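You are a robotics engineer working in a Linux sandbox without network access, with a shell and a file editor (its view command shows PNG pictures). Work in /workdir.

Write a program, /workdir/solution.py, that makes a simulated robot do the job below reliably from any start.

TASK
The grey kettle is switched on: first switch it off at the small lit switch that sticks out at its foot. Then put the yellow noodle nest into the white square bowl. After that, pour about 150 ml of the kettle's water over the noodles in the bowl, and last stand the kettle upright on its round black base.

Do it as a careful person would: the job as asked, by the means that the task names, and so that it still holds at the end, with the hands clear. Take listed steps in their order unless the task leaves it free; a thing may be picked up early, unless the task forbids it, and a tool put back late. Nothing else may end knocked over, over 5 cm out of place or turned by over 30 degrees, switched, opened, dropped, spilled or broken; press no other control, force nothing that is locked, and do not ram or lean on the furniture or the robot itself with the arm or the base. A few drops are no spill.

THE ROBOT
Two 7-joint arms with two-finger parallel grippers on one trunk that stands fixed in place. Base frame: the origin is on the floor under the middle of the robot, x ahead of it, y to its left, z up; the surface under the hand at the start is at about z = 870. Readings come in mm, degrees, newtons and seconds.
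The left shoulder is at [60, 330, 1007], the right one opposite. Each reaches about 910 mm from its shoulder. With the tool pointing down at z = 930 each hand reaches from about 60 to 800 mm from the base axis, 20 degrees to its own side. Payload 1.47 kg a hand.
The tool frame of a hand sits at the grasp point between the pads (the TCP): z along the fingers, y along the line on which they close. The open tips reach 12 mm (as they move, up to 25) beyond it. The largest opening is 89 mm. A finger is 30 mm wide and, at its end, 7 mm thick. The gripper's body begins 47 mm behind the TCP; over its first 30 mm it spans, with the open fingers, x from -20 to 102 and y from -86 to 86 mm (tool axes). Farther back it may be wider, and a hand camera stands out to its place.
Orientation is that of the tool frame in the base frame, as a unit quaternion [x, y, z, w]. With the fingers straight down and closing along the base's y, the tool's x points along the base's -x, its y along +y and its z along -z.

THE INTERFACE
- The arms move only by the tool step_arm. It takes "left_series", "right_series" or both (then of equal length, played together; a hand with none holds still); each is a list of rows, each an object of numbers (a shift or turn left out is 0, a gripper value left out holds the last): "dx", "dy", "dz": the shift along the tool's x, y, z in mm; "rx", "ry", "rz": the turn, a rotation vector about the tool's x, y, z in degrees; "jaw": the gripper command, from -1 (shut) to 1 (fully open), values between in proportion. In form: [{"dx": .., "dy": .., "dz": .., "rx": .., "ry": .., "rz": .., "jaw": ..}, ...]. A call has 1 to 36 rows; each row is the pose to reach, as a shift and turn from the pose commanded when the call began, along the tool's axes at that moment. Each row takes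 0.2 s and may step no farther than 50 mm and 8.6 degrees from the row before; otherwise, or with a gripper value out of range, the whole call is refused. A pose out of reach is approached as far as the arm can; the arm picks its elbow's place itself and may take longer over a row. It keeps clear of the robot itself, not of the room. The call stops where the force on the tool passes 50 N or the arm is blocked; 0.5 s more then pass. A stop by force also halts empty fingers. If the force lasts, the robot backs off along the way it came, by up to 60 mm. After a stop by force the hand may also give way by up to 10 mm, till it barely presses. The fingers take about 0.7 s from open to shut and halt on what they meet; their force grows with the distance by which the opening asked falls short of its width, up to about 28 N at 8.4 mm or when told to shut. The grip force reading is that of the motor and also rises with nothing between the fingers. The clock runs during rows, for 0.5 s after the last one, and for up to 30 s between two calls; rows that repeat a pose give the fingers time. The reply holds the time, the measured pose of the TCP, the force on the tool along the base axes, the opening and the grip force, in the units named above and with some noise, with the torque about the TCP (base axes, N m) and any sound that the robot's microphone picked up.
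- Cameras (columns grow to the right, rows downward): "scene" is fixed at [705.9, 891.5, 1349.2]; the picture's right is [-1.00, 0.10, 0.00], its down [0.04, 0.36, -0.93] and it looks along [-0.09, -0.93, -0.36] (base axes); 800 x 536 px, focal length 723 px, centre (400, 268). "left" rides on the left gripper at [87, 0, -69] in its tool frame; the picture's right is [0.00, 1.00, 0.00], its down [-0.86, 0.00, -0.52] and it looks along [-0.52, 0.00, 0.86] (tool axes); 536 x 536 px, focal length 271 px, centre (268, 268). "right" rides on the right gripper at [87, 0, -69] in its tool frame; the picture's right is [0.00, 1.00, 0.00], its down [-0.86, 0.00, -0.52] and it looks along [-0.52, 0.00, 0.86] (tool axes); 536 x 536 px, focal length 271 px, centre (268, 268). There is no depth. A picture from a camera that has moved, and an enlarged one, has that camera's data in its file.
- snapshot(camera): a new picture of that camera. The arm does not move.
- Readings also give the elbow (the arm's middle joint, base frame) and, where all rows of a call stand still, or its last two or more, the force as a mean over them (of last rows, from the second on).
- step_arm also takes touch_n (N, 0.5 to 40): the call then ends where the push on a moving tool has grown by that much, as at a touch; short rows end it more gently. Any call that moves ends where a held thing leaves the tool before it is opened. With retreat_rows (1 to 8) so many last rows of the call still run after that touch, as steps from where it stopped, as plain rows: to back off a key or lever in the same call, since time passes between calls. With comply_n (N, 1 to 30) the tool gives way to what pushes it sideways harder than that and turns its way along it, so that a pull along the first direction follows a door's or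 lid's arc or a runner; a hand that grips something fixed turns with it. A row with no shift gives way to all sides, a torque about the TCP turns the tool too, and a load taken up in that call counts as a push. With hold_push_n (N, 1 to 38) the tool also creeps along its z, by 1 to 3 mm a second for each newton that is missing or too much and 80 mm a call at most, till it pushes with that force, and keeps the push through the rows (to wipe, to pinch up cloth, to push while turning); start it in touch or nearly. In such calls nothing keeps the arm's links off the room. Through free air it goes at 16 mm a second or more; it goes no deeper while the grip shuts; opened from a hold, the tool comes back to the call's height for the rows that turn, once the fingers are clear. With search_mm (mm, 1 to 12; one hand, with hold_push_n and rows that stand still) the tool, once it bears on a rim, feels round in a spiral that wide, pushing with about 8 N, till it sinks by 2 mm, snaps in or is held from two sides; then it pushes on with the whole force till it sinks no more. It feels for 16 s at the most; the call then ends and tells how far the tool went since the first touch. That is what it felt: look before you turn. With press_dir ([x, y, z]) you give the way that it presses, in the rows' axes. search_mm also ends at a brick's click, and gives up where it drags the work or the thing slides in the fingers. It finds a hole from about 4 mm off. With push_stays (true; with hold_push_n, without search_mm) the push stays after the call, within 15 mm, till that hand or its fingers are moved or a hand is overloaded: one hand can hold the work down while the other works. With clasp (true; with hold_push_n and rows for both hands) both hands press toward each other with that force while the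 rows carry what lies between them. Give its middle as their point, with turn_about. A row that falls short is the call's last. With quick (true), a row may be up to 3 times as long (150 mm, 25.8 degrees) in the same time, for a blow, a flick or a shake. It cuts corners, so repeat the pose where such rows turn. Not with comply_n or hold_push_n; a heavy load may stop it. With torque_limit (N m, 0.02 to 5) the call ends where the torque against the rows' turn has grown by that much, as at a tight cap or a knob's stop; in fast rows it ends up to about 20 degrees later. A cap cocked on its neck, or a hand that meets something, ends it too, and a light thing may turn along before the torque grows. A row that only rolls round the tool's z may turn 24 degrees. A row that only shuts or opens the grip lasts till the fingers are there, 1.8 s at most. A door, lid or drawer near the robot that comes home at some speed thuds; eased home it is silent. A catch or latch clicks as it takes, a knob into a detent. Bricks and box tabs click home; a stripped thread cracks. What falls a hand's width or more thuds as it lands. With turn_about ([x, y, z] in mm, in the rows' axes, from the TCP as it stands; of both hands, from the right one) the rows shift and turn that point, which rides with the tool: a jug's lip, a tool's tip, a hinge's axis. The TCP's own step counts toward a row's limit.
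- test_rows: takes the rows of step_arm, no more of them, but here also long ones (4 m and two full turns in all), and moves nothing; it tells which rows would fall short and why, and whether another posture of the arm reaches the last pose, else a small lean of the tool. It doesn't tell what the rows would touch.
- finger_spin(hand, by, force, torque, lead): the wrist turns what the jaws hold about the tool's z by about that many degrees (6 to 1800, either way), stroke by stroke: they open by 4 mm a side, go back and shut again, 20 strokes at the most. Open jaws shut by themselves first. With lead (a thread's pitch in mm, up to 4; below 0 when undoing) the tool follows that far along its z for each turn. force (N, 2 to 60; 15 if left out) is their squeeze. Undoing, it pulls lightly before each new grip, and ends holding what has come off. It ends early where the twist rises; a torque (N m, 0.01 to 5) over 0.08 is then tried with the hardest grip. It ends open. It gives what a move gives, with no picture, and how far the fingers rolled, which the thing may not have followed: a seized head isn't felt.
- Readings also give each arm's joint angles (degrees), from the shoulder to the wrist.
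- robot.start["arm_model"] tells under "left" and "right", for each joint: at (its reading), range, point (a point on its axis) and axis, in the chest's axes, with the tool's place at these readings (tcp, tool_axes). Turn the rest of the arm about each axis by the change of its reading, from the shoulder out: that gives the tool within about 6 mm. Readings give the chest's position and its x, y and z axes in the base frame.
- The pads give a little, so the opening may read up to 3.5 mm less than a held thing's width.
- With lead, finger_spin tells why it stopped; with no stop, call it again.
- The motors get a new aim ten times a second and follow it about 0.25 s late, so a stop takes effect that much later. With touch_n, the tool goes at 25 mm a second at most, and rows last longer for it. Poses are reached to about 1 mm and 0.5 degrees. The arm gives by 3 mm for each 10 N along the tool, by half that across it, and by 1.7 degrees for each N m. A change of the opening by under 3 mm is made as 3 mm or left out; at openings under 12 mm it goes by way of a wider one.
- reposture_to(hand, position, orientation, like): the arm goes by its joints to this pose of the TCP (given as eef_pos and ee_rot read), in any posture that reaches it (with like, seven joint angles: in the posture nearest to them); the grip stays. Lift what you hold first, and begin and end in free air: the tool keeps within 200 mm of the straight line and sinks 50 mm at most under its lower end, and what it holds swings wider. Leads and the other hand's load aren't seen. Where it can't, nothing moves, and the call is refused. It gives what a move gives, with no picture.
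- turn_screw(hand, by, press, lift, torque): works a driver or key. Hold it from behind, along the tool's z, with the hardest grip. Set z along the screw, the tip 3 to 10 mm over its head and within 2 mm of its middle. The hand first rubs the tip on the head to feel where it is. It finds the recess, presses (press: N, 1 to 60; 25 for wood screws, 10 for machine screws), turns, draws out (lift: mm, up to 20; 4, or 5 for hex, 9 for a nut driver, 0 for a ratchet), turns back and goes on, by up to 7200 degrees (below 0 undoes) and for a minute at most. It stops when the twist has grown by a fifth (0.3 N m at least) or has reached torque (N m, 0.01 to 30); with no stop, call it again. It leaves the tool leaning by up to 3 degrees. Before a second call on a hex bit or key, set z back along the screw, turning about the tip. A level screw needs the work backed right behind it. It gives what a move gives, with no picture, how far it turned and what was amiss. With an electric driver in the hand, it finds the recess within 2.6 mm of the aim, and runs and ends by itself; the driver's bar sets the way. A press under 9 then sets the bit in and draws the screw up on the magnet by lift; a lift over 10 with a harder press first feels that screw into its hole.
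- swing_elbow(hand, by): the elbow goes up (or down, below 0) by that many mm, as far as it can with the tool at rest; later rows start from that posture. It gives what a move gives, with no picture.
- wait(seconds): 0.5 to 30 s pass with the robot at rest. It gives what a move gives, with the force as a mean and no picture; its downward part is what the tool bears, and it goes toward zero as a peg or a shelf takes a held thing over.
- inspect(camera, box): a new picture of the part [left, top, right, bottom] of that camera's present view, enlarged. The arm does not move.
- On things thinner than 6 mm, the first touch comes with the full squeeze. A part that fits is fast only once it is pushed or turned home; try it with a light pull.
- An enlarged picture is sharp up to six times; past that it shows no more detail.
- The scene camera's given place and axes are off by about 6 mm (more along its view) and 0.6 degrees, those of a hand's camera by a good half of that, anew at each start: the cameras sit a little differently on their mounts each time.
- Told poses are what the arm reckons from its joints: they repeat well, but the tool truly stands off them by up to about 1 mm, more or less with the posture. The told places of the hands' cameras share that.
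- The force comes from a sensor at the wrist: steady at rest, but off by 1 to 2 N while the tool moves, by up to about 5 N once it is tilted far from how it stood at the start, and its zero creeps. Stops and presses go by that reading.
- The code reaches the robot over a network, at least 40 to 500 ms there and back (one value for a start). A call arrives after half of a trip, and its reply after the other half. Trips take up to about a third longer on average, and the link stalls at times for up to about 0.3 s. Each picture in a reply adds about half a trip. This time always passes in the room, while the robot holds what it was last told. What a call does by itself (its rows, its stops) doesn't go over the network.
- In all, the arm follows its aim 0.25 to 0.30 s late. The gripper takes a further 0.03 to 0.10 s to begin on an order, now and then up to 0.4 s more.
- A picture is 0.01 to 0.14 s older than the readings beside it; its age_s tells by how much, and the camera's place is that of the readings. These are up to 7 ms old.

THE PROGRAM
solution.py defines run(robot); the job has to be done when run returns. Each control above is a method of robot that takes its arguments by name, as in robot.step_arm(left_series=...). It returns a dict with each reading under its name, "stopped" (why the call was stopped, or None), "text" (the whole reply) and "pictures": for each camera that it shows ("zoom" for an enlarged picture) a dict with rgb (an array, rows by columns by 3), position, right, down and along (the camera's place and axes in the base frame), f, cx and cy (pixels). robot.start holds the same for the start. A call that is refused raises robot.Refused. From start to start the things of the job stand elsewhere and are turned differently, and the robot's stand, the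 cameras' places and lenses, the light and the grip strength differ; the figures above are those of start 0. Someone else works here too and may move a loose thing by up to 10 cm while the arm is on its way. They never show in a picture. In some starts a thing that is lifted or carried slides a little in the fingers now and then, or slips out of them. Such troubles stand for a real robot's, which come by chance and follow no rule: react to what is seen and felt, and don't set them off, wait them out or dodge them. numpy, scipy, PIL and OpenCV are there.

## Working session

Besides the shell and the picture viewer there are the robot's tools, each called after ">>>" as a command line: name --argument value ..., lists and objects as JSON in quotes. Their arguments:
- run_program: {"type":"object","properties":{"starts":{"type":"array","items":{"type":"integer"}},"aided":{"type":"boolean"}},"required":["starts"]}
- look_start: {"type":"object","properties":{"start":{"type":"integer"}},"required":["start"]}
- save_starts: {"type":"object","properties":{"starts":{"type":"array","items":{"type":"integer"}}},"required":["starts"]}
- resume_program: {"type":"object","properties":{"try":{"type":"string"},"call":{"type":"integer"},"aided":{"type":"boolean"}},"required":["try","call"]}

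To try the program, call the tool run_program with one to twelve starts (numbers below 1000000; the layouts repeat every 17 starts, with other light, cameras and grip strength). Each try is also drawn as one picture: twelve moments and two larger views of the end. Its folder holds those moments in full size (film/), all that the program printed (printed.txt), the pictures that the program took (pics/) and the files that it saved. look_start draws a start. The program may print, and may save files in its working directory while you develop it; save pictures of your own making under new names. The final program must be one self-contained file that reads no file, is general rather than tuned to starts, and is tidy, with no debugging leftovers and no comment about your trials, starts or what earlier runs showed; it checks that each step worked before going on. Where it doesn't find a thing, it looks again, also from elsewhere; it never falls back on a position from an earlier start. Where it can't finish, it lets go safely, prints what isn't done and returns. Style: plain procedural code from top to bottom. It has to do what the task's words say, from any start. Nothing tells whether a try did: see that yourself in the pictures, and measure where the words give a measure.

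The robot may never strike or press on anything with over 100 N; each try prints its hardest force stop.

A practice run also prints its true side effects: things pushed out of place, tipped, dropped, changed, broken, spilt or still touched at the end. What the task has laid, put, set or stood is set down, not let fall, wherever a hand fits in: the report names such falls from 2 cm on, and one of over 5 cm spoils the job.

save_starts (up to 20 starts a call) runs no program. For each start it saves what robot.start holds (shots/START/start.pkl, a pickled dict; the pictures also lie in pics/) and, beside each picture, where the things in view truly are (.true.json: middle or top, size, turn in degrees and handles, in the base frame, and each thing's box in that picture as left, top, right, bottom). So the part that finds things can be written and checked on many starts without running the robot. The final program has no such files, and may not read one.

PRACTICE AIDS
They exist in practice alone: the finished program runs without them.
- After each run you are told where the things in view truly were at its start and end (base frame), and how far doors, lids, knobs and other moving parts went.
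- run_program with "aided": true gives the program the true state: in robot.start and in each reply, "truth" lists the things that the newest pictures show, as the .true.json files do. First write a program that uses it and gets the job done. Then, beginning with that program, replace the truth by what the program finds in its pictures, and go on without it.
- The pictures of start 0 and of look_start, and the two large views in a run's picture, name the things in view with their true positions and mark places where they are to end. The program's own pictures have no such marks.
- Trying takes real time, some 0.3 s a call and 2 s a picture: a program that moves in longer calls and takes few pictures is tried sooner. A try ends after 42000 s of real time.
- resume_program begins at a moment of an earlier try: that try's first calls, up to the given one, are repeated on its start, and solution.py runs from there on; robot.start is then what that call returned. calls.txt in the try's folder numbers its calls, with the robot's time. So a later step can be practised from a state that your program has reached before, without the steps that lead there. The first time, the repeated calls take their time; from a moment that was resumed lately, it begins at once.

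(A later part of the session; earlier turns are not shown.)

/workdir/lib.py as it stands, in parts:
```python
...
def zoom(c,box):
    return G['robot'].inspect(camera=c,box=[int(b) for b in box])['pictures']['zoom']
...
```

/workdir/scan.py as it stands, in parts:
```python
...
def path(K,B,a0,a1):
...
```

>>> run_program --starts '[1014,1016,1017,1018,1019,1020,1021,1031,1033,1034,1035,1036]' --aided false

```text
start 1014: the program ran to its end; ended at 228 s after 134 calls; force stops 0; side effects: none; picture: runs/032_start1014/film.png
truly, at the start (base frame, mm): kettle switch middle [764.0, -7.0, 899.0], turned to 14.0 degrees (shut 0.0, open 14.0); noodle nest middle [383.0, 101.0, 884.0], turned 29.0 degrees; square bowl middle [503.0, -62.0, 904.0], turned 173.0 degrees; kettle middle [860.0, 17.0, 984.0], turned -90.0 degrees; dish cloth middle [333.0, -194.0, 885.0], its own corners [[401.0, -81.0, 871.0], [404.0, -230.0, 874.0], [295.0, -287.0, 872.0], [184.0, -152.0, 866.0]], 40% lying open; kitchen scale tare button middle [484.0, 205.0, 889.0], slid to -0.0 (shut 0.0, open 2.0); kitchen scale middle [570.0, 260.0, 879.0], turned -90.0 degrees
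truly, at the end (base frame, mm): kettle switch middle [766.0, -8.0, 908.0], turned to 0.0 degrees (shut 0.0, open 14.0); noodle nest middle [513.0, -69.0, 905.0], turned 2.0 degrees; square bowl middle [503.0, -62.0, 904.0], turned 173.0 degrees; kettle middle [862.0, 17.0, 984.0], turned -89.0 degrees; measuring jug middle [350.0, 735.0, 942.0], turned -90.0 degrees; tongs middle [575.0, 564.0, 885.0], turned -90.0 degrees; dish cloth middle [333.0, -194.0, 885.0], its own corners [[401.0, -81.0, 871.0], [404.0, -230.0, 874.0], [295.0, -287.0, 872.0], [184.0, -152.0, 866.0]], 40% lying open; kitchen scale tare button middle [484.0, 205.0, 889.0], slid to -0.0 (shut 0.0, open 2.0)
truly, parts that move: kettle switch turns from 0 (shut) to 14 (open) degrees: 14 at the start, 0 to 14 on the way, 0 at the end; kitchen scale tare button slides from 0 (shut) to 2 (open) mm: -0 at the start, -0 to -0 on the way, -0 at the end; kettle lid turns from 0 (shut) to 82 (open) degrees: -0 at the start, -0 to -0 on the way, -0 at the end; water valve turns from 0 (shut) to 90 (open) degrees: 90 at the start, 90 to 90 on the way, 90 at the end
Done.

start 1016: the program ran to its end; ended at 211 s after 123 calls; force stops 0; side effects: none; picture: runs/032_start1016/film.png
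truly, at the start (base frame, mm): kettle switch middle [764.0, -57.0, 899.0], turned to 14.0 degrees (shut 0.0, open 14.0); noodle nest middle [328.0, 94.0, 884.0], turned 80.0 degrees; square bowl middle [586.0, -6.0, 904.0], turned -34.0 degrees; kettle middle [860.0, -34.0, 984.0], turned -90.0 degrees; kitchen scale tare button middle [484.0, 155.0, 889.0], slid to -0.0 (shut 0.0, open 2.0); kitchen scale middle [570.0, 210.0, 879.0], turned -90.0 degrees; dish cloth middle [332.0, -244.0, 885.0], its own corners [[401.0, -131.0, 871.0], [404.0, -280.0, 874.0], [295.0, -337.0, 872.0], [184.0, -202.0, 866.0]], 40% lying open
truly, at the end (base frame, mm): kettle switch middle [762.0, -56.0, 908.0], turned to 0.0 degrees (shut 0.0, open 14.0); noodle nest middle [597.0, -9.0, 905.0], turned 39.0 degrees; square bowl middle [586.0, -6.0, 904.0], turned -34.0 degrees; kettle middle [858.0, -33.0, 984.0], turned -90.0 degrees; measuring jug middle [350.0, 685.0, 942.0], turned -90.0 degrees; tongs middle [575.0, 514.0, 885.0], turned -90.0 degrees; dish cloth middle [332.0, -244.0, 885.0], its own corners [[401.0, -131.0, 871.0], [404.0, -280.0, 874.0], [295.0, -337.0, 872.0], [184.0, -202.0, 866.0]], 40% lying open
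truly, parts that move: kettle switch turns from 0 (shut) to 14 (open) degrees: 14 at the start, 0 to 14 on the way, 0 at the end; kitchen scale tare button slides from 0 (shut) to 2 (open) mm: -0 at the start, -0 to -0 on the way, -0 at the end; kettle lid turns from 0 (shut) to 82 (open) degrees: -0 at the start, -0 to -0 on the way, -0 at the end; dial turns from 0 (shut) to 355 (open) degrees: 0 at the start, 0 to 0 on the way, 0 at the end; water valve turns from 0 (shut) to 90 (open) degrees: 90 at the start, 90 to 90 on the way, 90 at the end
Done.

start 1017: the program ran to its end; ended at 218 s after 126 calls; force stops 0; side effects: none; picture: runs/032_start1017/film.png
truly, at the start (base frame, mm): kettle switch middle [764.0, -57.0, 899.0], turned to 14.0 degrees (shut 0.0, open 14.0); noodle nest middle [341.0, 151.0, 884.0], turned 164.0 degrees; square bowl middle [539.0, 48.0, 904.0], turned -90.0 degrees; kettle middle [860.0, -34.0, 984.0], turned -90.0 degrees; kitchen scale tare button middle [484.0, 155.0, 889.0], slid to -0.0 (shut 0.0, open 2.0); kitchen scale middle [570.0, 210.0, 879.0], turned -90.0 degrees; dish cloth middle [332.0, -244.0, 885.0], its own corners [[401.0, -131.0, 871.0], [404.0, -280.0, 874.0], [295.0, -337.0, 872.0], [184.0, -202.0, 866.0]], 40% lying open
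truly, at the end (base frame, mm): kettle switch middle [766.0, -59.0, 908.0], turned to 0.0 degrees (shut 0.0, open 14.0); noodle nest middle [546.0, 40.0, 906.0], turned 95.0 degrees; square bowl middle [539.0, 47.0, 904.0], turned -90.0 degrees; kettle middle [863.0, -36.0, 984.0], turned -91.0 degrees; measuring jug middle [350.0, 685.0, 942.0], turned -90.0 degrees; tongs middle [575.0, 514.0, 885.0], turned -90.0 degrees; dish cloth middle [332.0, -244.0, 885.0], its own corners [[401.0, -131.0, 871.0], [404.0, -280.0, 874.0], [295.0, -337.0, 872.0], [184.0, -202.0, 866.0]], 40% lying open
truly, parts that move: kettle switch turns from 0 (shut) to 14 (open) degrees: 14 at the start, 0 to 14 on the way, 0 at the end; kitchen scale tare button slides from 0 (shut) to 2 (open) mm: -0 at the start, -0 to -0 on the way, -0 at the end; kettle lid turns from 0 (shut) to 82 (open) degrees: -0 at the start, -0 to -0 on the way, -0 at the end; dial turns from 0 (shut) to 355 (open) degrees: 0 at the start, 0 to 0 on the way, 0 at the end; water valve turns from 0 (shut) to 90 (open) degrees: 90 at the start, 90 to 90 on the way, 90 at the end
Done.

start 1018: the program ran to its end; ended at 233 s after 137 calls; force stops 0; side effects: none; picture: runs/032_start1018/film.png
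truly, at the start (base frame, mm): kettle switch middle [764.0, -7.0, 899.0], turned to 14.0 degrees (shut 0.0, open 14.0); noodle nest middle [543.0, 104.0, 884.0], turned 139.0 degrees; square bowl middle [519.0, -151.0, 904.0], turned 12.0 degrees; kettle middle [860.0, 17.0, 984.0], turned -90.0 degrees; kitchen scale tare button middle [484.0, 205.0, 889.0], slid to -0.0 (shut 0.0, open 2.0); dish cloth middle [333.0, -194.0, 885.0], its own corners [[401.0, -81.0, 871.0], [404.0, -230.0, 874.0], [295.0, -287.0, 872.0], [184.0, -152.0, 866.0]], 40% lying open; kitchen scale middle [570.0, 260.0, 879.0], turned -90.0 degrees
truly, at the end (base frame, mm): kettle switch middle [764.0, -9.0, 908.0], turned to 0.0 degrees (shut 0.0, open 14.0); noodle nest middle [529.0, -160.0, 904.0], turned -142.0 degrees; square bowl middle [519.0, -151.0, 904.0], turned 12.0 degrees; kettle middle [861.0, 16.0, 984.0], turned -90.0 degrees; measuring jug middle [350.0, 735.0, 942.0], turned -90.0 degrees; tongs middle [575.0, 564.0, 885.0], turned -90.0 degrees; dish cloth middle [333.0, -194.0, 885.0], its own corners [[401.0, -81.0, 871.0], [404.0, -230.0, 874.0], [295.0, -287.0, 872.0], [184.0, -152.0, 866.0]], 40% lying open; kitchen scale tare button middle [484.0, 205.0, 889.0], slid to -0.0 (shut 0.0, open 2.0)
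truly, parts that move: kettle switch turns from 0 (shut) to 14 (open) degrees: 14 at the start, 0 to 14 on the way, 0 at the end; kitchen scale tare button slides from 0 (shut) to 2 (open) mm: -0 at the start, -0 to -0 on the way, -0 at the end; kettle lid turns from 0 (shut) to 82 (open) degrees: -0 at the start, -0 to -0 on the way, -0 at the end; water valve turns from 0 (shut) to 90 (open) degrees: 90 at the start, 90 to 90 on the way, 90 at the end
Done.

start 1019: the program ran to its end; ended at 280 s after 145 calls; force stops 0; side effects: none; picture: runs/032_start1019/film.png
truly, at the start (base frame, mm): kettle switch middle [764.0, -107.0, 899.0], turned to 14.0 degrees (shut 0.0, open 14.0); noodle nest middle [274.0, 333.0, 884.0], turned 156.0 degrees; square bowl middle [528.0, -36.0, 904.0], turned 155.0 degrees; kettle middle [860.0, -84.0, 984.0], turned -90.0 degrees; kitchen scale tare button middle [484.0, 105.0, 889.0], slid to -0.0 (shut 0.0, open 2.0); dish cloth middle [332.0, -294.0, 885.0], its own corners [[401.0, -181.0, 871.0], [404.0, -330.0, 874.0], [295.0, -387.0, 872.0], [184.0, -252.0, 866.0]], 40% lying open; kitchen scale middle [570.0, 160.0, 879.0], turned -90.0 degrees
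truly, at the end (base frame, mm): kettle switch middle [765.0, -110.0, 908.0], turned to 0.0 degrees (shut 0.0, open 14.0); noodle nest middle [534.0, -42.0, 905.0], turned 58.0 degrees; square bowl middle [527.0, -36.0, 904.0], turned 155.0 degrees; kettle middle [861.0, -87.0, 984.0], turned -91.0 degrees; measuring jug middle [350.0, 635.0, 942.0], turned -90.0 degrees; dish cloth middle [332.0, -294.0, 885.0], its own corners [[401.0, -181.0, 871.0], [404.0, -330.0, 874.0], [295.0, -387.0, 872.0], [184.0, -252.0, 866.0]], 40% lying open; tongs middle [575.0, 464.0, 885.0], turned -90.0 degrees
truly, parts that move: kettle switch turns from 0 (shut) to 14 (open) degrees: 14 at the start, 0 to 14 on the way, 0 at the end; kitchen scale tare button slides from 0 (shut) to 2 (open) mm: -0 at the start, -0 to -0 on the way, -0 at the end; kettle lid turns from 0 (shut) to 82 (open) degrees: -0 at the start, -0 to -0 on the way, -0 at the end; water valve turns from 0 (shut) to 90 (open) degrees: 90 at the start, 90 to 90 on the way, 90 at the end
Done.

start 1020: the program ran to its end; ended at 214 s after 127 calls; force stops 0; side effects: none; picture: runs/032_start1020/film.png
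truly, at the start (base frame, mm): kettle switch middle [814.0, -107.0, 899.0], turned to 14.0 degrees (shut 0.0, open 14.0); noodle nest middle [443.0, 294.0, 884.0], turned 33.0 degrees; square bowl middle [602.0, -63.0, 904.0], turned 5.0 degrees; kettle middle [910.0, -83.0, 984.0], turned -90.0 degrees; dish cloth middle [383.0, -294.0, 885.0], its own corners [[451.0, -181.0, 871.0], [454.0, -330.0, 874.0], [345.0, -387.0, 872.0], [234.0, -252.0, 866.0]], 40% lying open; kitchen scale tare button middle [534.0, 105.0, 889.0], slid to -0.0 (shut 0.0, open 2.0)
truly, at the end (base frame, mm): kettle switch middle [814.0, -107.0, 908.0], turned to 0.0 degrees (shut 0.0, open 14.0); noodle nest middle [614.0, -68.0, 904.0], turned 137.0 degrees; square bowl middle [602.0, -64.0, 904.0], turned 5.0 degrees; kettle middle [910.0, -84.0, 984.0], turned -91.0 degrees; measuring jug middle [400.0, 635.0, 942.0], turned -90.0 degrees; dish cloth middle [383.0, -294.0, 885.0], its own corners [[451.0, -181.0, 871.0], [454.0, -330.0, 874.0], [345.0, -387.0, 872.0], [234.0, -252.0, 866.0]], 40% lying open; tongs middle [625.0, 464.0, 885.0], turned -90.0 degrees; tumbler middle [380.0, 850.0, 916.0], turned -90.0 degrees
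truly, parts that move: kettle switch turns from 0 (shut) to 14 (open) degrees: 14 at the start, 0 to 14 on the way, 0 at the end; kitchen scale tare button slides from 0 (shut) to 2 (open) mm: -0 at the start, -0 to -0 on the way, -0 at the end; kettle lid turns from 0 (shut) to 82 (open) degrees: -0 at the start, -0 to -0 on the way, -0 at the end; water valve turns from 0 (shut) to 90 (open) degrees: 90 at the start, 90 to 90 on the way, 90 at the end
Done.

start 1021: the program ran to its end; ended at 246 s after 125 calls; force stops 0; side effects: none; picture: runs/032_start1021/film.png
truly, at the start (base frame, mm): kettle switch middle [814.0, -107.0, 899.0], turned to 14.0 degrees (shut 0.0, open 14.0); noodle nest middle [334.0, 357.0, 884.0], turned -137.0 degrees; square bowl middle [613.0, -20.0, 904.0], turned 168.0 degrees; kettle middle [910.0, -84.0, 984.0], turned -90.0 degrees; dish cloth middle [382.0, -294.0, 885.0], its own corners [[451.0, -181.0, 871.0], [454.0, -330.0, 874.0], [345.0, -387.0, 872.0], [234.0, -252.0, 866.0]], 40% lying open; kitchen scale tare button middle [534.0, 105.0, 889.0], slid to -0.0 (shut 0.0, open 2.0)
truly, at the end (base frame, mm): kettle switch middle [813.0, -109.0, 908.0], turned to 0.0 degrees (shut 0.0, open 14.0); noodle nest middle [620.0, -24.0, 904.0], turned 161.0 degrees; square bowl middle [613.0, -20.0, 904.0], turned 168.0 degrees; kettle middle [909.0, -81.0, 984.0], turned -88.0 degrees; measuring jug middle [400.0, 635.0, 942.0], turned -90.0 degrees; dish cloth middle [382.0, -294.0, 885.0], its own corners [[451.0, -181.0, 871.0], [454.0, -330.0, 874.0], [345.0, -387.0, 872.0], [234.0, -252.0, 866.0]], 40% lying open; tongs middle [625.0, 464.0, 885.0], turned -90.0 degrees; tumbler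 middle [380.0, 850.0, 916.0], turned -90.0 degrees
truly, parts that move: kettle switch turns from 0 (shut) to 14 (open) degrees: 14 at the start, 0 to 14 on the way, 0 at the end; kitchen scale tare button slides from 0 (shut) to 2 (open) mm: -0 at the start, -0 to -0 on the way, -0 at the end; kettle lid turns from 0 (shut) to 82 (open) degrees: -0 at the start, -0 to -0 on the way, -0 at the end; dial turns from 0 (shut) to 355 (open) degrees: 0 at the start, 0 to 0 on the way, 0 at the end; water valve turns from 0 (shut) to 90 (open) degrees: 90 at the start, 90 to 90 on the way, 90 at the end
Done.

start 1031: the program ran to its end; ended at 190 s after 125 calls; force stops 0; side effects: none; picture: runs/032_start1031/film.png
truly, at the start (base frame, mm): kettle switch middle [764.0, -7.0, 899.0], turned to 14.0 degrees (shut 0.0, open 14.0); noodle nest middle [383.0, 101.0, 884.0], turned 29.0 degrees; square bowl middle [503.0, -62.0, 904.0], turned 173.0 degrees; kettle middle [860.0, 17.0, 984.0], turned -90.0 degrees; kitchen scale tare button middle [484.0, 205.0, 889.0], slid to -0.0 (shut 0.0, open 2.0); dish cloth middle [333.0, -194.0, 885.0], its own corners [[401.0, -81.0, 871.0], [404.0, -230.0, 874.0], [295.0, -287.0, 872.0], [184.0, -152.0, 866.0]], 40% lying open; kitchen scale middle [570.0, 260.0, 879.0], turned -90.0 degrees
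truly, at the end (base frame, mm): kettle switch middle [765.0, -9.0, 908.0], turned to 0.0 degrees (shut 0.0, open 14.0); noodle nest middle [505.0, -72.0, 904.0], turned 21.0 degrees; square bowl middle [503.0, -62.0, 904.0], turned 174.0 degrees; kettle middle [862.0, 15.0, 984.0], turned -90.0 degrees; dish cloth middle [332.0, -194.0, 885.0], its own corners [[401.0, -81.0, 871.0], [404.0, -230.0, 874.0], [295.0, -287.0, 872.0], [184.0, -152.0, 866.0]], 40% lying open; kitchen scale tare button middle [484.0, 205.0, 889.0], slid to -0.0 (shut 0.0, open 2.0)
truly, parts that move: kettle switch turns from 0 (shut) to 14 (open) degrees: 14 at the start, 0 to 14 on the way, 0 at the end; kitchen scale tare button slides from 0 (shut) to 2 (open) mm: -0 at the start, -0 to -0 on the way, -0 at the end; kettle lid turns from 0 (shut) to 82 (open) degrees: -0 at the start, -0 to -0 on the way, -0 at the end; water valve turns from 0 (shut) to 90 (open) degrees: 90 at the start, 90 to 90 on the way, 90 at the end
Done.

start 1033: the program ran to its end; ended at 203 s after 130 calls; force stops 0; side effects: none; picture: runs/032_start1033/film.png
truly, at the start (base frame, mm): kettle switch middle [764.0, -57.0, 899.0], turned to 14.0 degrees (shut 0.0, open 14.0); noodle nest middle [328.0, 94.0, 884.0], turned 80.0 degrees; square bowl middle [586.0, -6.0, 904.0], turned -34.0 degrees; kettle middle [860.0, -33.0, 984.0], turned -90.0 degrees; kitchen scale tare button middle [484.0, 155.0, 889.0], slid to -0.0 (shut 0.0, open 2.0); dish cloth middle [333.0, -244.0, 885.0], its own corners [[401.0, -131.0, 871.0], [404.0, -280.0, 874.0], [295.0, -337.0, 872.0], [184.0, -202.0, 866.0]], 40% lying open; kitchen scale middle [570.0, 210.0, 879.0], turned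 -90.0 degrees
truly, at the end (base frame, mm): kettle switch middle [764.0, -56.0, 908.0], turned to 0.0 degrees (shut 0.0, open 14.0); noodle nest middle [588.0, -10.0, 906.0], turned 144.0 degrees; square bowl middle [586.0, -6.0, 904.0], turned -34.0 degrees; kettle middle [861.0, -34.0, 984.0], turned -91.0 degrees; measuring jug middle [350.0, 685.0, 942.0], turned -90.0 degrees; dish cloth middle [333.0, -244.0, 885.0], its own corners [[401.0, -131.0, 871.0], [404.0, -280.0, 874.0], [295.0, -337.0, 872.0], [184.0, -202.0, 866.0]], 40% lying open
truly, parts that move: kettle switch turns from 0 (shut) to 14 (open) degrees: 14 at the start, 0 to 14 on the way, 0 at the end; kitchen scale tare button slides from 0 (shut) to 2 (open) mm: -0 at the start, -0 to -0 on the way, -0 at the end; kettle lid turns from 0 (shut) to 82 (open) degrees: -0 at the start, -0 to -0 on the way, -0 at the end; dial turns from 0 (shut) to 355 (open) degrees: 0 at the start, 0 to 0 on the way, 0 at the end; water valve turns from 0 (shut) to 90 (open) degrees: 90 at the start, 90 to 90 on the way, 90 at the end
Done.

start 1034: the program ran to its end; ended at 195 s after 127 calls; force stops 0; side effects: none; picture: runs/032_start1034/film.png
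truly, at the start (base frame, mm): kettle switch middle [764.0, -57.0, 899.0], turned to 14.0 degrees (shut 0.0, open 14.0); noodle nest middle [341.0, 151.0, 884.0], turned 164.0 degrees; square bowl middle [539.0, 48.0, 904.0], turned -90.0 degrees; kettle middle [860.0, -33.0, 984.0], turned -90.0 degrees; kitchen scale tare button middle [484.0, 155.0, 889.0], slid to -0.0 (shut 0.0, open 2.0); dish cloth middle [333.0, -244.0, 885.0], its own corners [[401.0, -131.0, 871.0], [404.0, -280.0, 874.0], [295.0, -337.0, 872.0], [184.0, -202.0, 866.0]], 40% lying open; kitchen scale middle [570.0, 210.0, 879.0], turned -90.0 degrees
truly, at the end (base frame, mm): kettle switch middle [766.0, -59.0, 908.0], turned to 0.0 degrees (shut 0.0, open 14.0); noodle nest middle [539.0, 58.0, 904.0], turned -93.0 degrees; square bowl middle [539.0, 49.0, 904.0], turned -90.0 degrees; kettle middle [863.0, -36.0, 984.0], turned -91.0 degrees; measuring jug middle [350.0, 685.0, 942.0], turned -90.0 degrees; tongs middle [575.0, 514.0, 885.0], turned -90.0 degrees; dish cloth middle [333.0, -244.0, 885.0], its own corners [[401.0, -131.0, 871.0], [404.0, -280.0, 874.0], [295.0, -337.0, 872.0], [184.0, -202.0, 866.0]], 40% lying open
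truly, parts that move: kettle switch turns from 0 (shut) to 14 (open) degrees: 14 at the start, 0 to 14 on the way, 0 at the end; kitchen scale tare button slides from 0 (shut) to 2 (open) mm: -0 at the start, -0 to -0 on the way, -0 at the end; kettle lid turns from 0 (shut) to 82 (open) degrees: -0 at the start, -0 to -0 on the way, -0 at the end; dial turns from 0 (shut) to 355 (open) degrees: 0 at the start, 0 to 0 on the way, 0 at the end; water valve turns from 0 (shut) to 90 (open) degrees: 90 at the start, 90 to 90 on the way, 90 at the end
Done.

start 1035: the program ran to its end; ended at 206 s after 129 calls; force stops 0; side effects: none; picture: runs/032_start1035/film.png
truly, at the start (base frame, mm): kettle switch middle [764.0, -7.0, 899.0], turned to 14.0 degrees (shut 0.0, open 14.0); noodle nest middle [543.0, 104.0, 884.0], turned 139.0 degrees; square bowl middle [519.0, -151.0, 904.0], turned 12.0 degrees; kettle middle [860.0, 16.0, 984.0], turned -90.0 degrees; dish cloth middle [332.0, -194.0, 885.0], its own corners [[401.0, -81.0, 871.0], [404.0, -230.0, 874.0], [295.0, -287.0, 872.0], [184.0, -152.0, 866.0]], 40% lying open; kitchen scale tare button middle [484.0, 205.0, 889.0], slid to -0.0 (shut 0.0, open 2.0)
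truly, at the end (base frame, mm): kettle switch middle [767.0, -8.0, 908.0], turned to 0.0 degrees (shut 0.0, open 14.0); noodle nest middle [520.0, -160.0, 902.0], turned 142.0 degrees; square bowl middle [519.0, -151.0, 904.0], turned 12.0 degrees; kettle middle [863.0, 16.0, 984.0], turned -90.0 degrees; dish cloth middle [332.0, -194.0, 885.0], its own corners [[401.0, -81.0, 871.0], [404.0, -230.0, 874.0], [295.0, -287.0, 872.0], [184.0, -152.0, 866.0]], 40% lying open; kitchen scale tare button middle [484.0, 205.0, 889.0], slid to -0.0 (shut 0.0, open 2.0)
truly, parts that move: kettle switch turns from 0 (shut) to 14 (open) degrees: 14 at the start, 0 to 14 on the way, 0 at the end; kitchen scale tare button slides from 0 (shut) to 2 (open) mm: -0 at the start, -0 to -0 on the way, -0 at the end; kettle lid turns from 0 (shut) to 82 (open) degrees: -0 at the start, -0 to -0 on the way, -0 at the end; water valve turns from 0 (shut) to 90 (open) degrees: 90 at the start, 90 to 90 on the way, 90 at the end
Done.

start 1036: the program ran to its end; ended at 228 s after 132 calls; force stops 0; side effects: none; picture: runs/032_start1036/film.png
truly, at the start (base frame, mm): kettle switch middle [764.0, -107.0, 899.0], turned to 14.0 degrees (shut 0.0, open 14.0); noodle nest middle [274.0, 333.0, 884.0], turned 156.0 degrees; square bowl middle [528.0, -36.0, 904.0], turned 155.0 degrees; kettle middle [860.0, -84.0, 984.0], turned -90.0 degrees; dish cloth middle [332.0, -294.0, 885.0], its own corners [[401.0, -181.0, 871.0], [404.0, -330.0, 874.0], [295.0, -387.0, 872.0], [184.0, -252.0, 866.0]], 40% lying open; kitchen scale tare button middle [484.0, 105.0, 889.0], slid to -0.0 (shut 0.0, open 2.0)
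truly, at the end (base frame, mm): kettle switch middle [767.0, -111.0, 908.0], turned to 0.0 degrees (shut 0.0, open 14.0); noodle nest middle [535.0, -37.0, 901.0], turned 93.0 degrees; square bowl middle [527.0, -36.0, 904.0], turned 154.0 degrees; kettle middle [863.0, -86.0, 984.0], turned -89.0 degrees; measuring jug middle [350.0, 635.0, 942.0], turned -90.0 degrees; dish cloth middle [332.0, -294.0, 885.0], its own corners [[401.0, -181.0, 871.0], [404.0, -330.0, 874.0], [295.0, -387.0, 872.0], [184.0, -252.0, 866.0]], 40% lying open; tongs middle [575.0, 464.0, 885.0], turned -90.0 degrees
truly, parts that move: kettle switch turns from 0 (shut) to 14 (open) degrees: 14 at the start, 0 to 14 on the way, 0 at the end; kitchen scale tare button slides from 0 (shut) to 2 (open) mm: -0 at the start, -0 to -0 on the way, -0 at the end; kettle lid turns from 0 (shut) to 82 (open) degrees: -0 at the start, -0 to -0 on the way, -0 at the end; water valve turns from 0 (shut) to 90 (open) degrees: 90 at the start, 90 to 90 on the way, 90 at the end
Done.
```

```bash
cd /workdir && python3 chk.py 032 && for d in runs/032_*; do echo $d $(cat $d/printed.txt | tr '\n' ' '); done
```

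```text
032_start1014 switch views [25.9, 42.2] low over nest l26@57(386,98)
032_start1016 switch views [12.4, 28.8] low over nest l21@43(331,95)
032_start1017 switch views [19.4, 38.0] low over nest l24@52(342,152)
032_start1018 switch views [14.0, 31.7] low over nest r23@47(545,102) r30@56(534,7)
032_start1019 switch views [20.4, 39.2] low over nest l25@54(276,334)
032_start1020 switch views [13.1, 29.4] low over nest l21@43(448,294)
032_start1021 switch views [13.6, 33.3] low over nest l22@50(336,357)
032_start1031 switch views [11.8, 27.0] low over nest l21@39(384,102)
032_start1033 switch views [12.3, 27.7] low over nest l21@40(331,91) l28@47(322,31)
032_start1034 switch views [16.6, 33.1] low over nest l25@45(345,149)
032_start1035 switch views [24.4, 40.2] low over nest r25@50(547,103)
032_start1036 switch views [25.2, 42.4] low over nest l26@54(277,330)
runs/032_start1014 Done.
runs/032_start1016 Done.
runs/032_start1017 Done.
runs/032_start1018 Done.
runs/032_start1019 Done.
runs/032_start1020 Done.
runs/032_start1021 Done.
runs/032_start1031 Done.
runs/032_start1033 Done.
runs/032_start1034 Done.
runs/032_start1035 Done.
runs/032_start1036 Done.
```

View /workdir/pics/m.png

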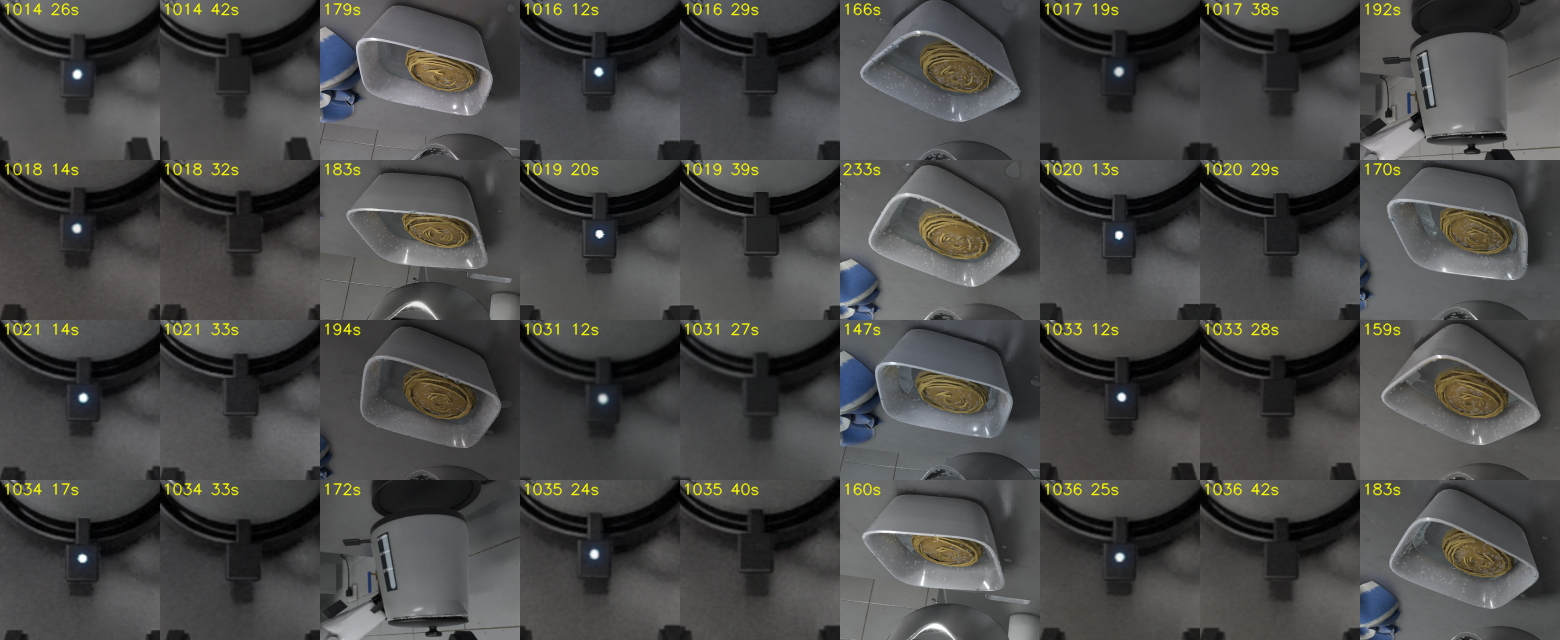

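```bash
cd /workdir && sed -n 22,38p runs/032_start1018/calls.txt | cut -c1-200; echo; sed -n 20,36p runs/032_start1033/calls.txt | cut -c1-200; ls runs/032_start1017/film; python3 - <<'E'
import cv2,glob,json,os,numpy as np
ims=[]
for s in (1017,1034):
    fs=[f for f in sorted(glob.glob(f'runs/032_start{s}/pics/*zoom.json'))]
    sel=fs[-9:-3]
    row=[]
    for f in sel:
        im=cv2.resize(cv2.imread(f[:-5]+'.png'),(260,210),interpolation=cv2.INTER_AREA)
        cv2.putText(im,f"{s} {os.path.basename(f)[:3]}",(2,14),0,.5,(0,255,255),1,cv2.LINE_AA); row.append(im)
    ims.append(np.hstack(row))
cv2.imwrite('pics/m2.png',np.vstack(ims))
E
```

```text
22 46.8 s step_arm
23 47.1 s snapshot
24 49.6 s step_arm
25 52.4 s step_arm
26 52.6 s snapshot
27 54.4 s step_arm
28 54.6 s snapshot
29 56.1 s step_arm
30 56.4 s snapshot
31 57.6 s step_arm
32 59.8 s step_arm
33 61.7 s step_arm
34 64.2 s step_arm
35 67.1 s step_arm
36 67.3 s snapshot
37 69.0 s step_arm
38 69.3 s snapshot

20 39.9 s step_arm
21 40.0 s snapshot
22 42.2 s step_arm
23 44.4 s step_arm
24 44.6 s snapshot
25 45.7 s step_arm
26 45.8 s snapshot
27 47.1 s step_arm
28 47.2 s snapshot
29 48.4 s step_arm
30 50.4 s step_arm
31 52.2 s step_arm
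32 54.6 s step_arm
33 58.4 s step_arm
34 58.5 s snapshot
35 60.1 s step_arm
36 60.2 s snapshot
00_0s.png
01_22s.png
02_35s.png
03_53s.png
04_65s.png
05_83s.png
06_96s.png
07_125s.png
08_139s.png
09_166s.png
10_191s.png
11_218s.png
```

View /workdir/pics/m2.png

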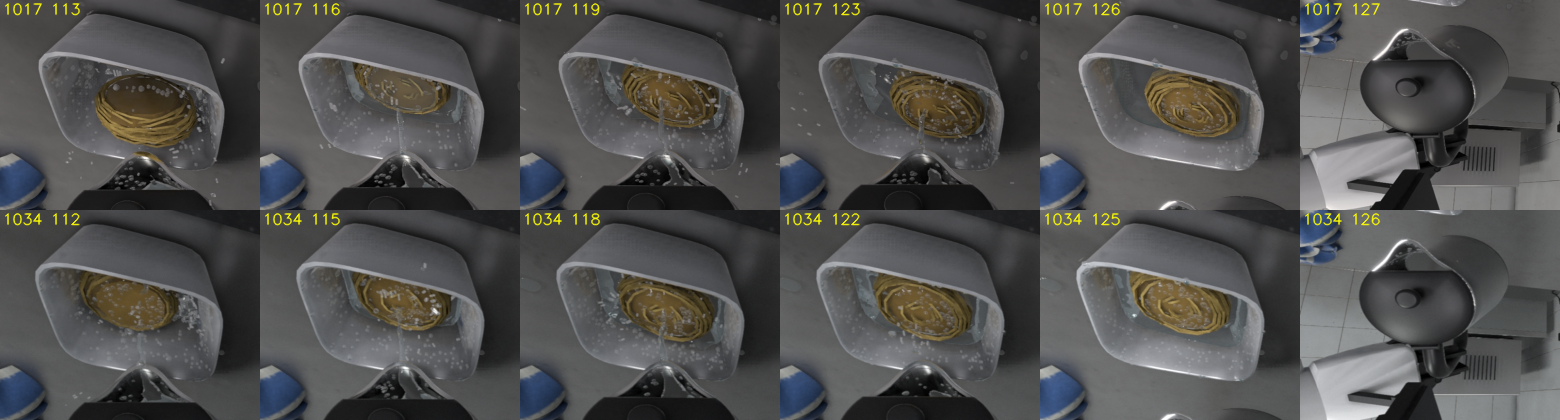

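View /workdir/runs/032_start1018/film.png

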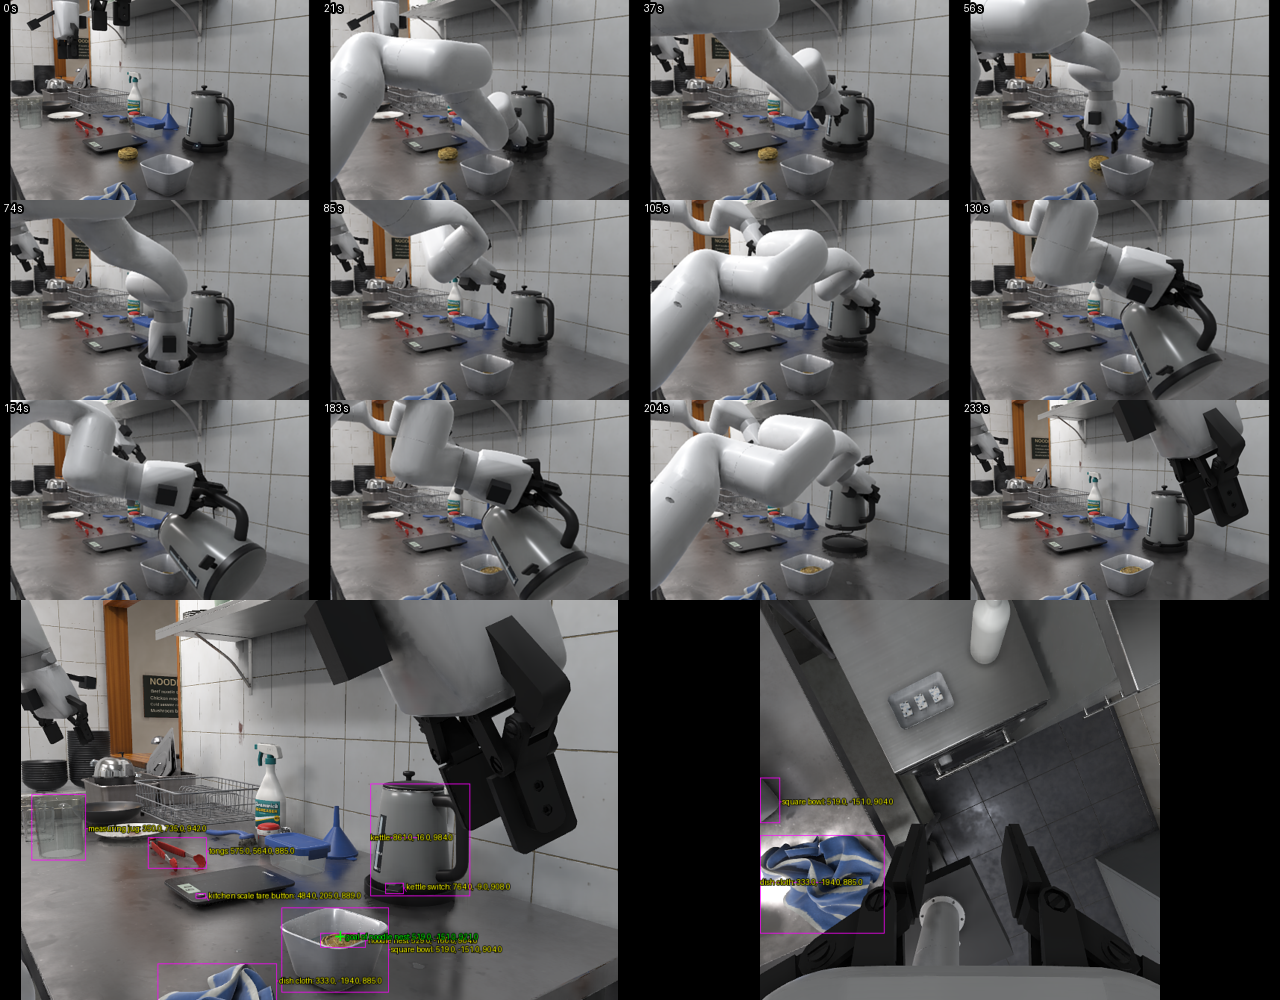

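```bash
cd /workdir && python3 - <<'E'
import cv2,glob,json,os,numpy as np
rows=[]
for s,lo,hi in ((1018,19,36),(1033,17,34)):
    d=f'runs/032_start{s}'
    calls=[l.split() for l in open(d+'/calls.txt') if l[0].isdigit()]
    shots=[(int(c[0]),float(c[1])) for c in calls if c[3] in('snapshot','inspect')]
    fs=[f for f in sorted(glob.glob(d+'/pics/*.json')) if not os.path.basename(f).startswith('000')]
    row=[]
    for (n,t),f in zip(shots,fs):
        if lo<=n<=hi:
            im=cv2.resize(cv2.imread(f[:-5]+'.png'),(250,250),interpolation=cv2.INTER_AREA)
            cv2.putText(im,f"{s} c{n} {t:.0f}s",(2,14),0,.5,(0,255,255),1,cv2.LINE_AA); row.append(im)
    row=row[-6:]
    while len(row)<6: row.append(row[0]*0)
    rows.append(np.hstack(row))
cv2.imwrite('pics/m3.png',np.vstack(rows))
E
grep -n "def pick_nest" -A48 solution.py; cmp solution.py bak/final_v1.py && echo same
```

```text
same
```

View /workdir/pics/m3.png

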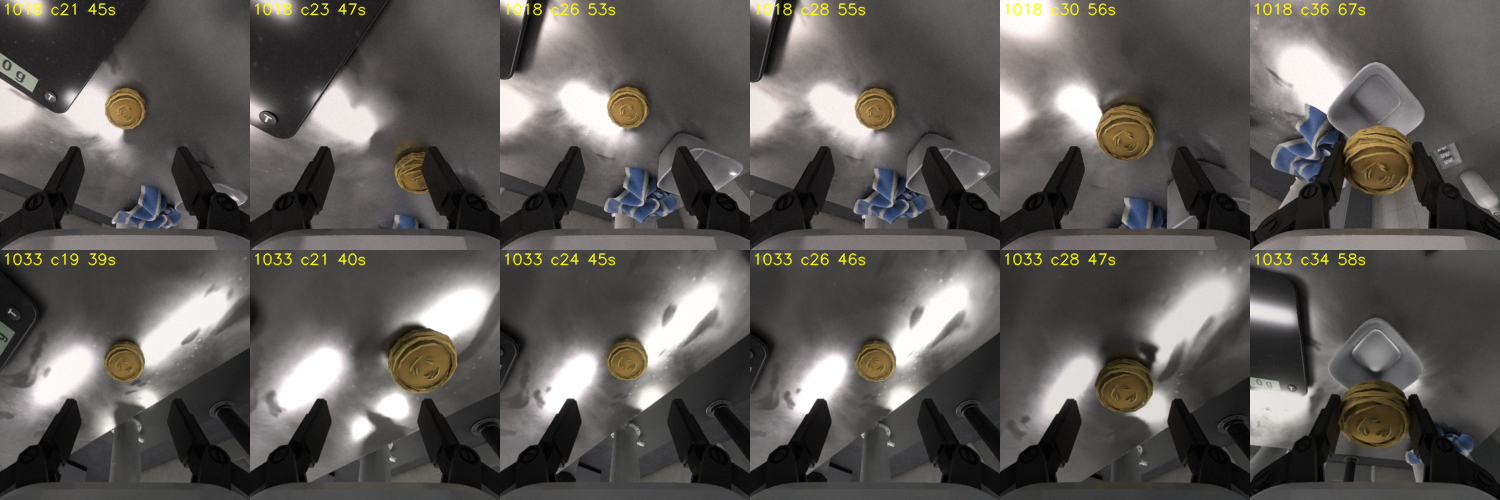

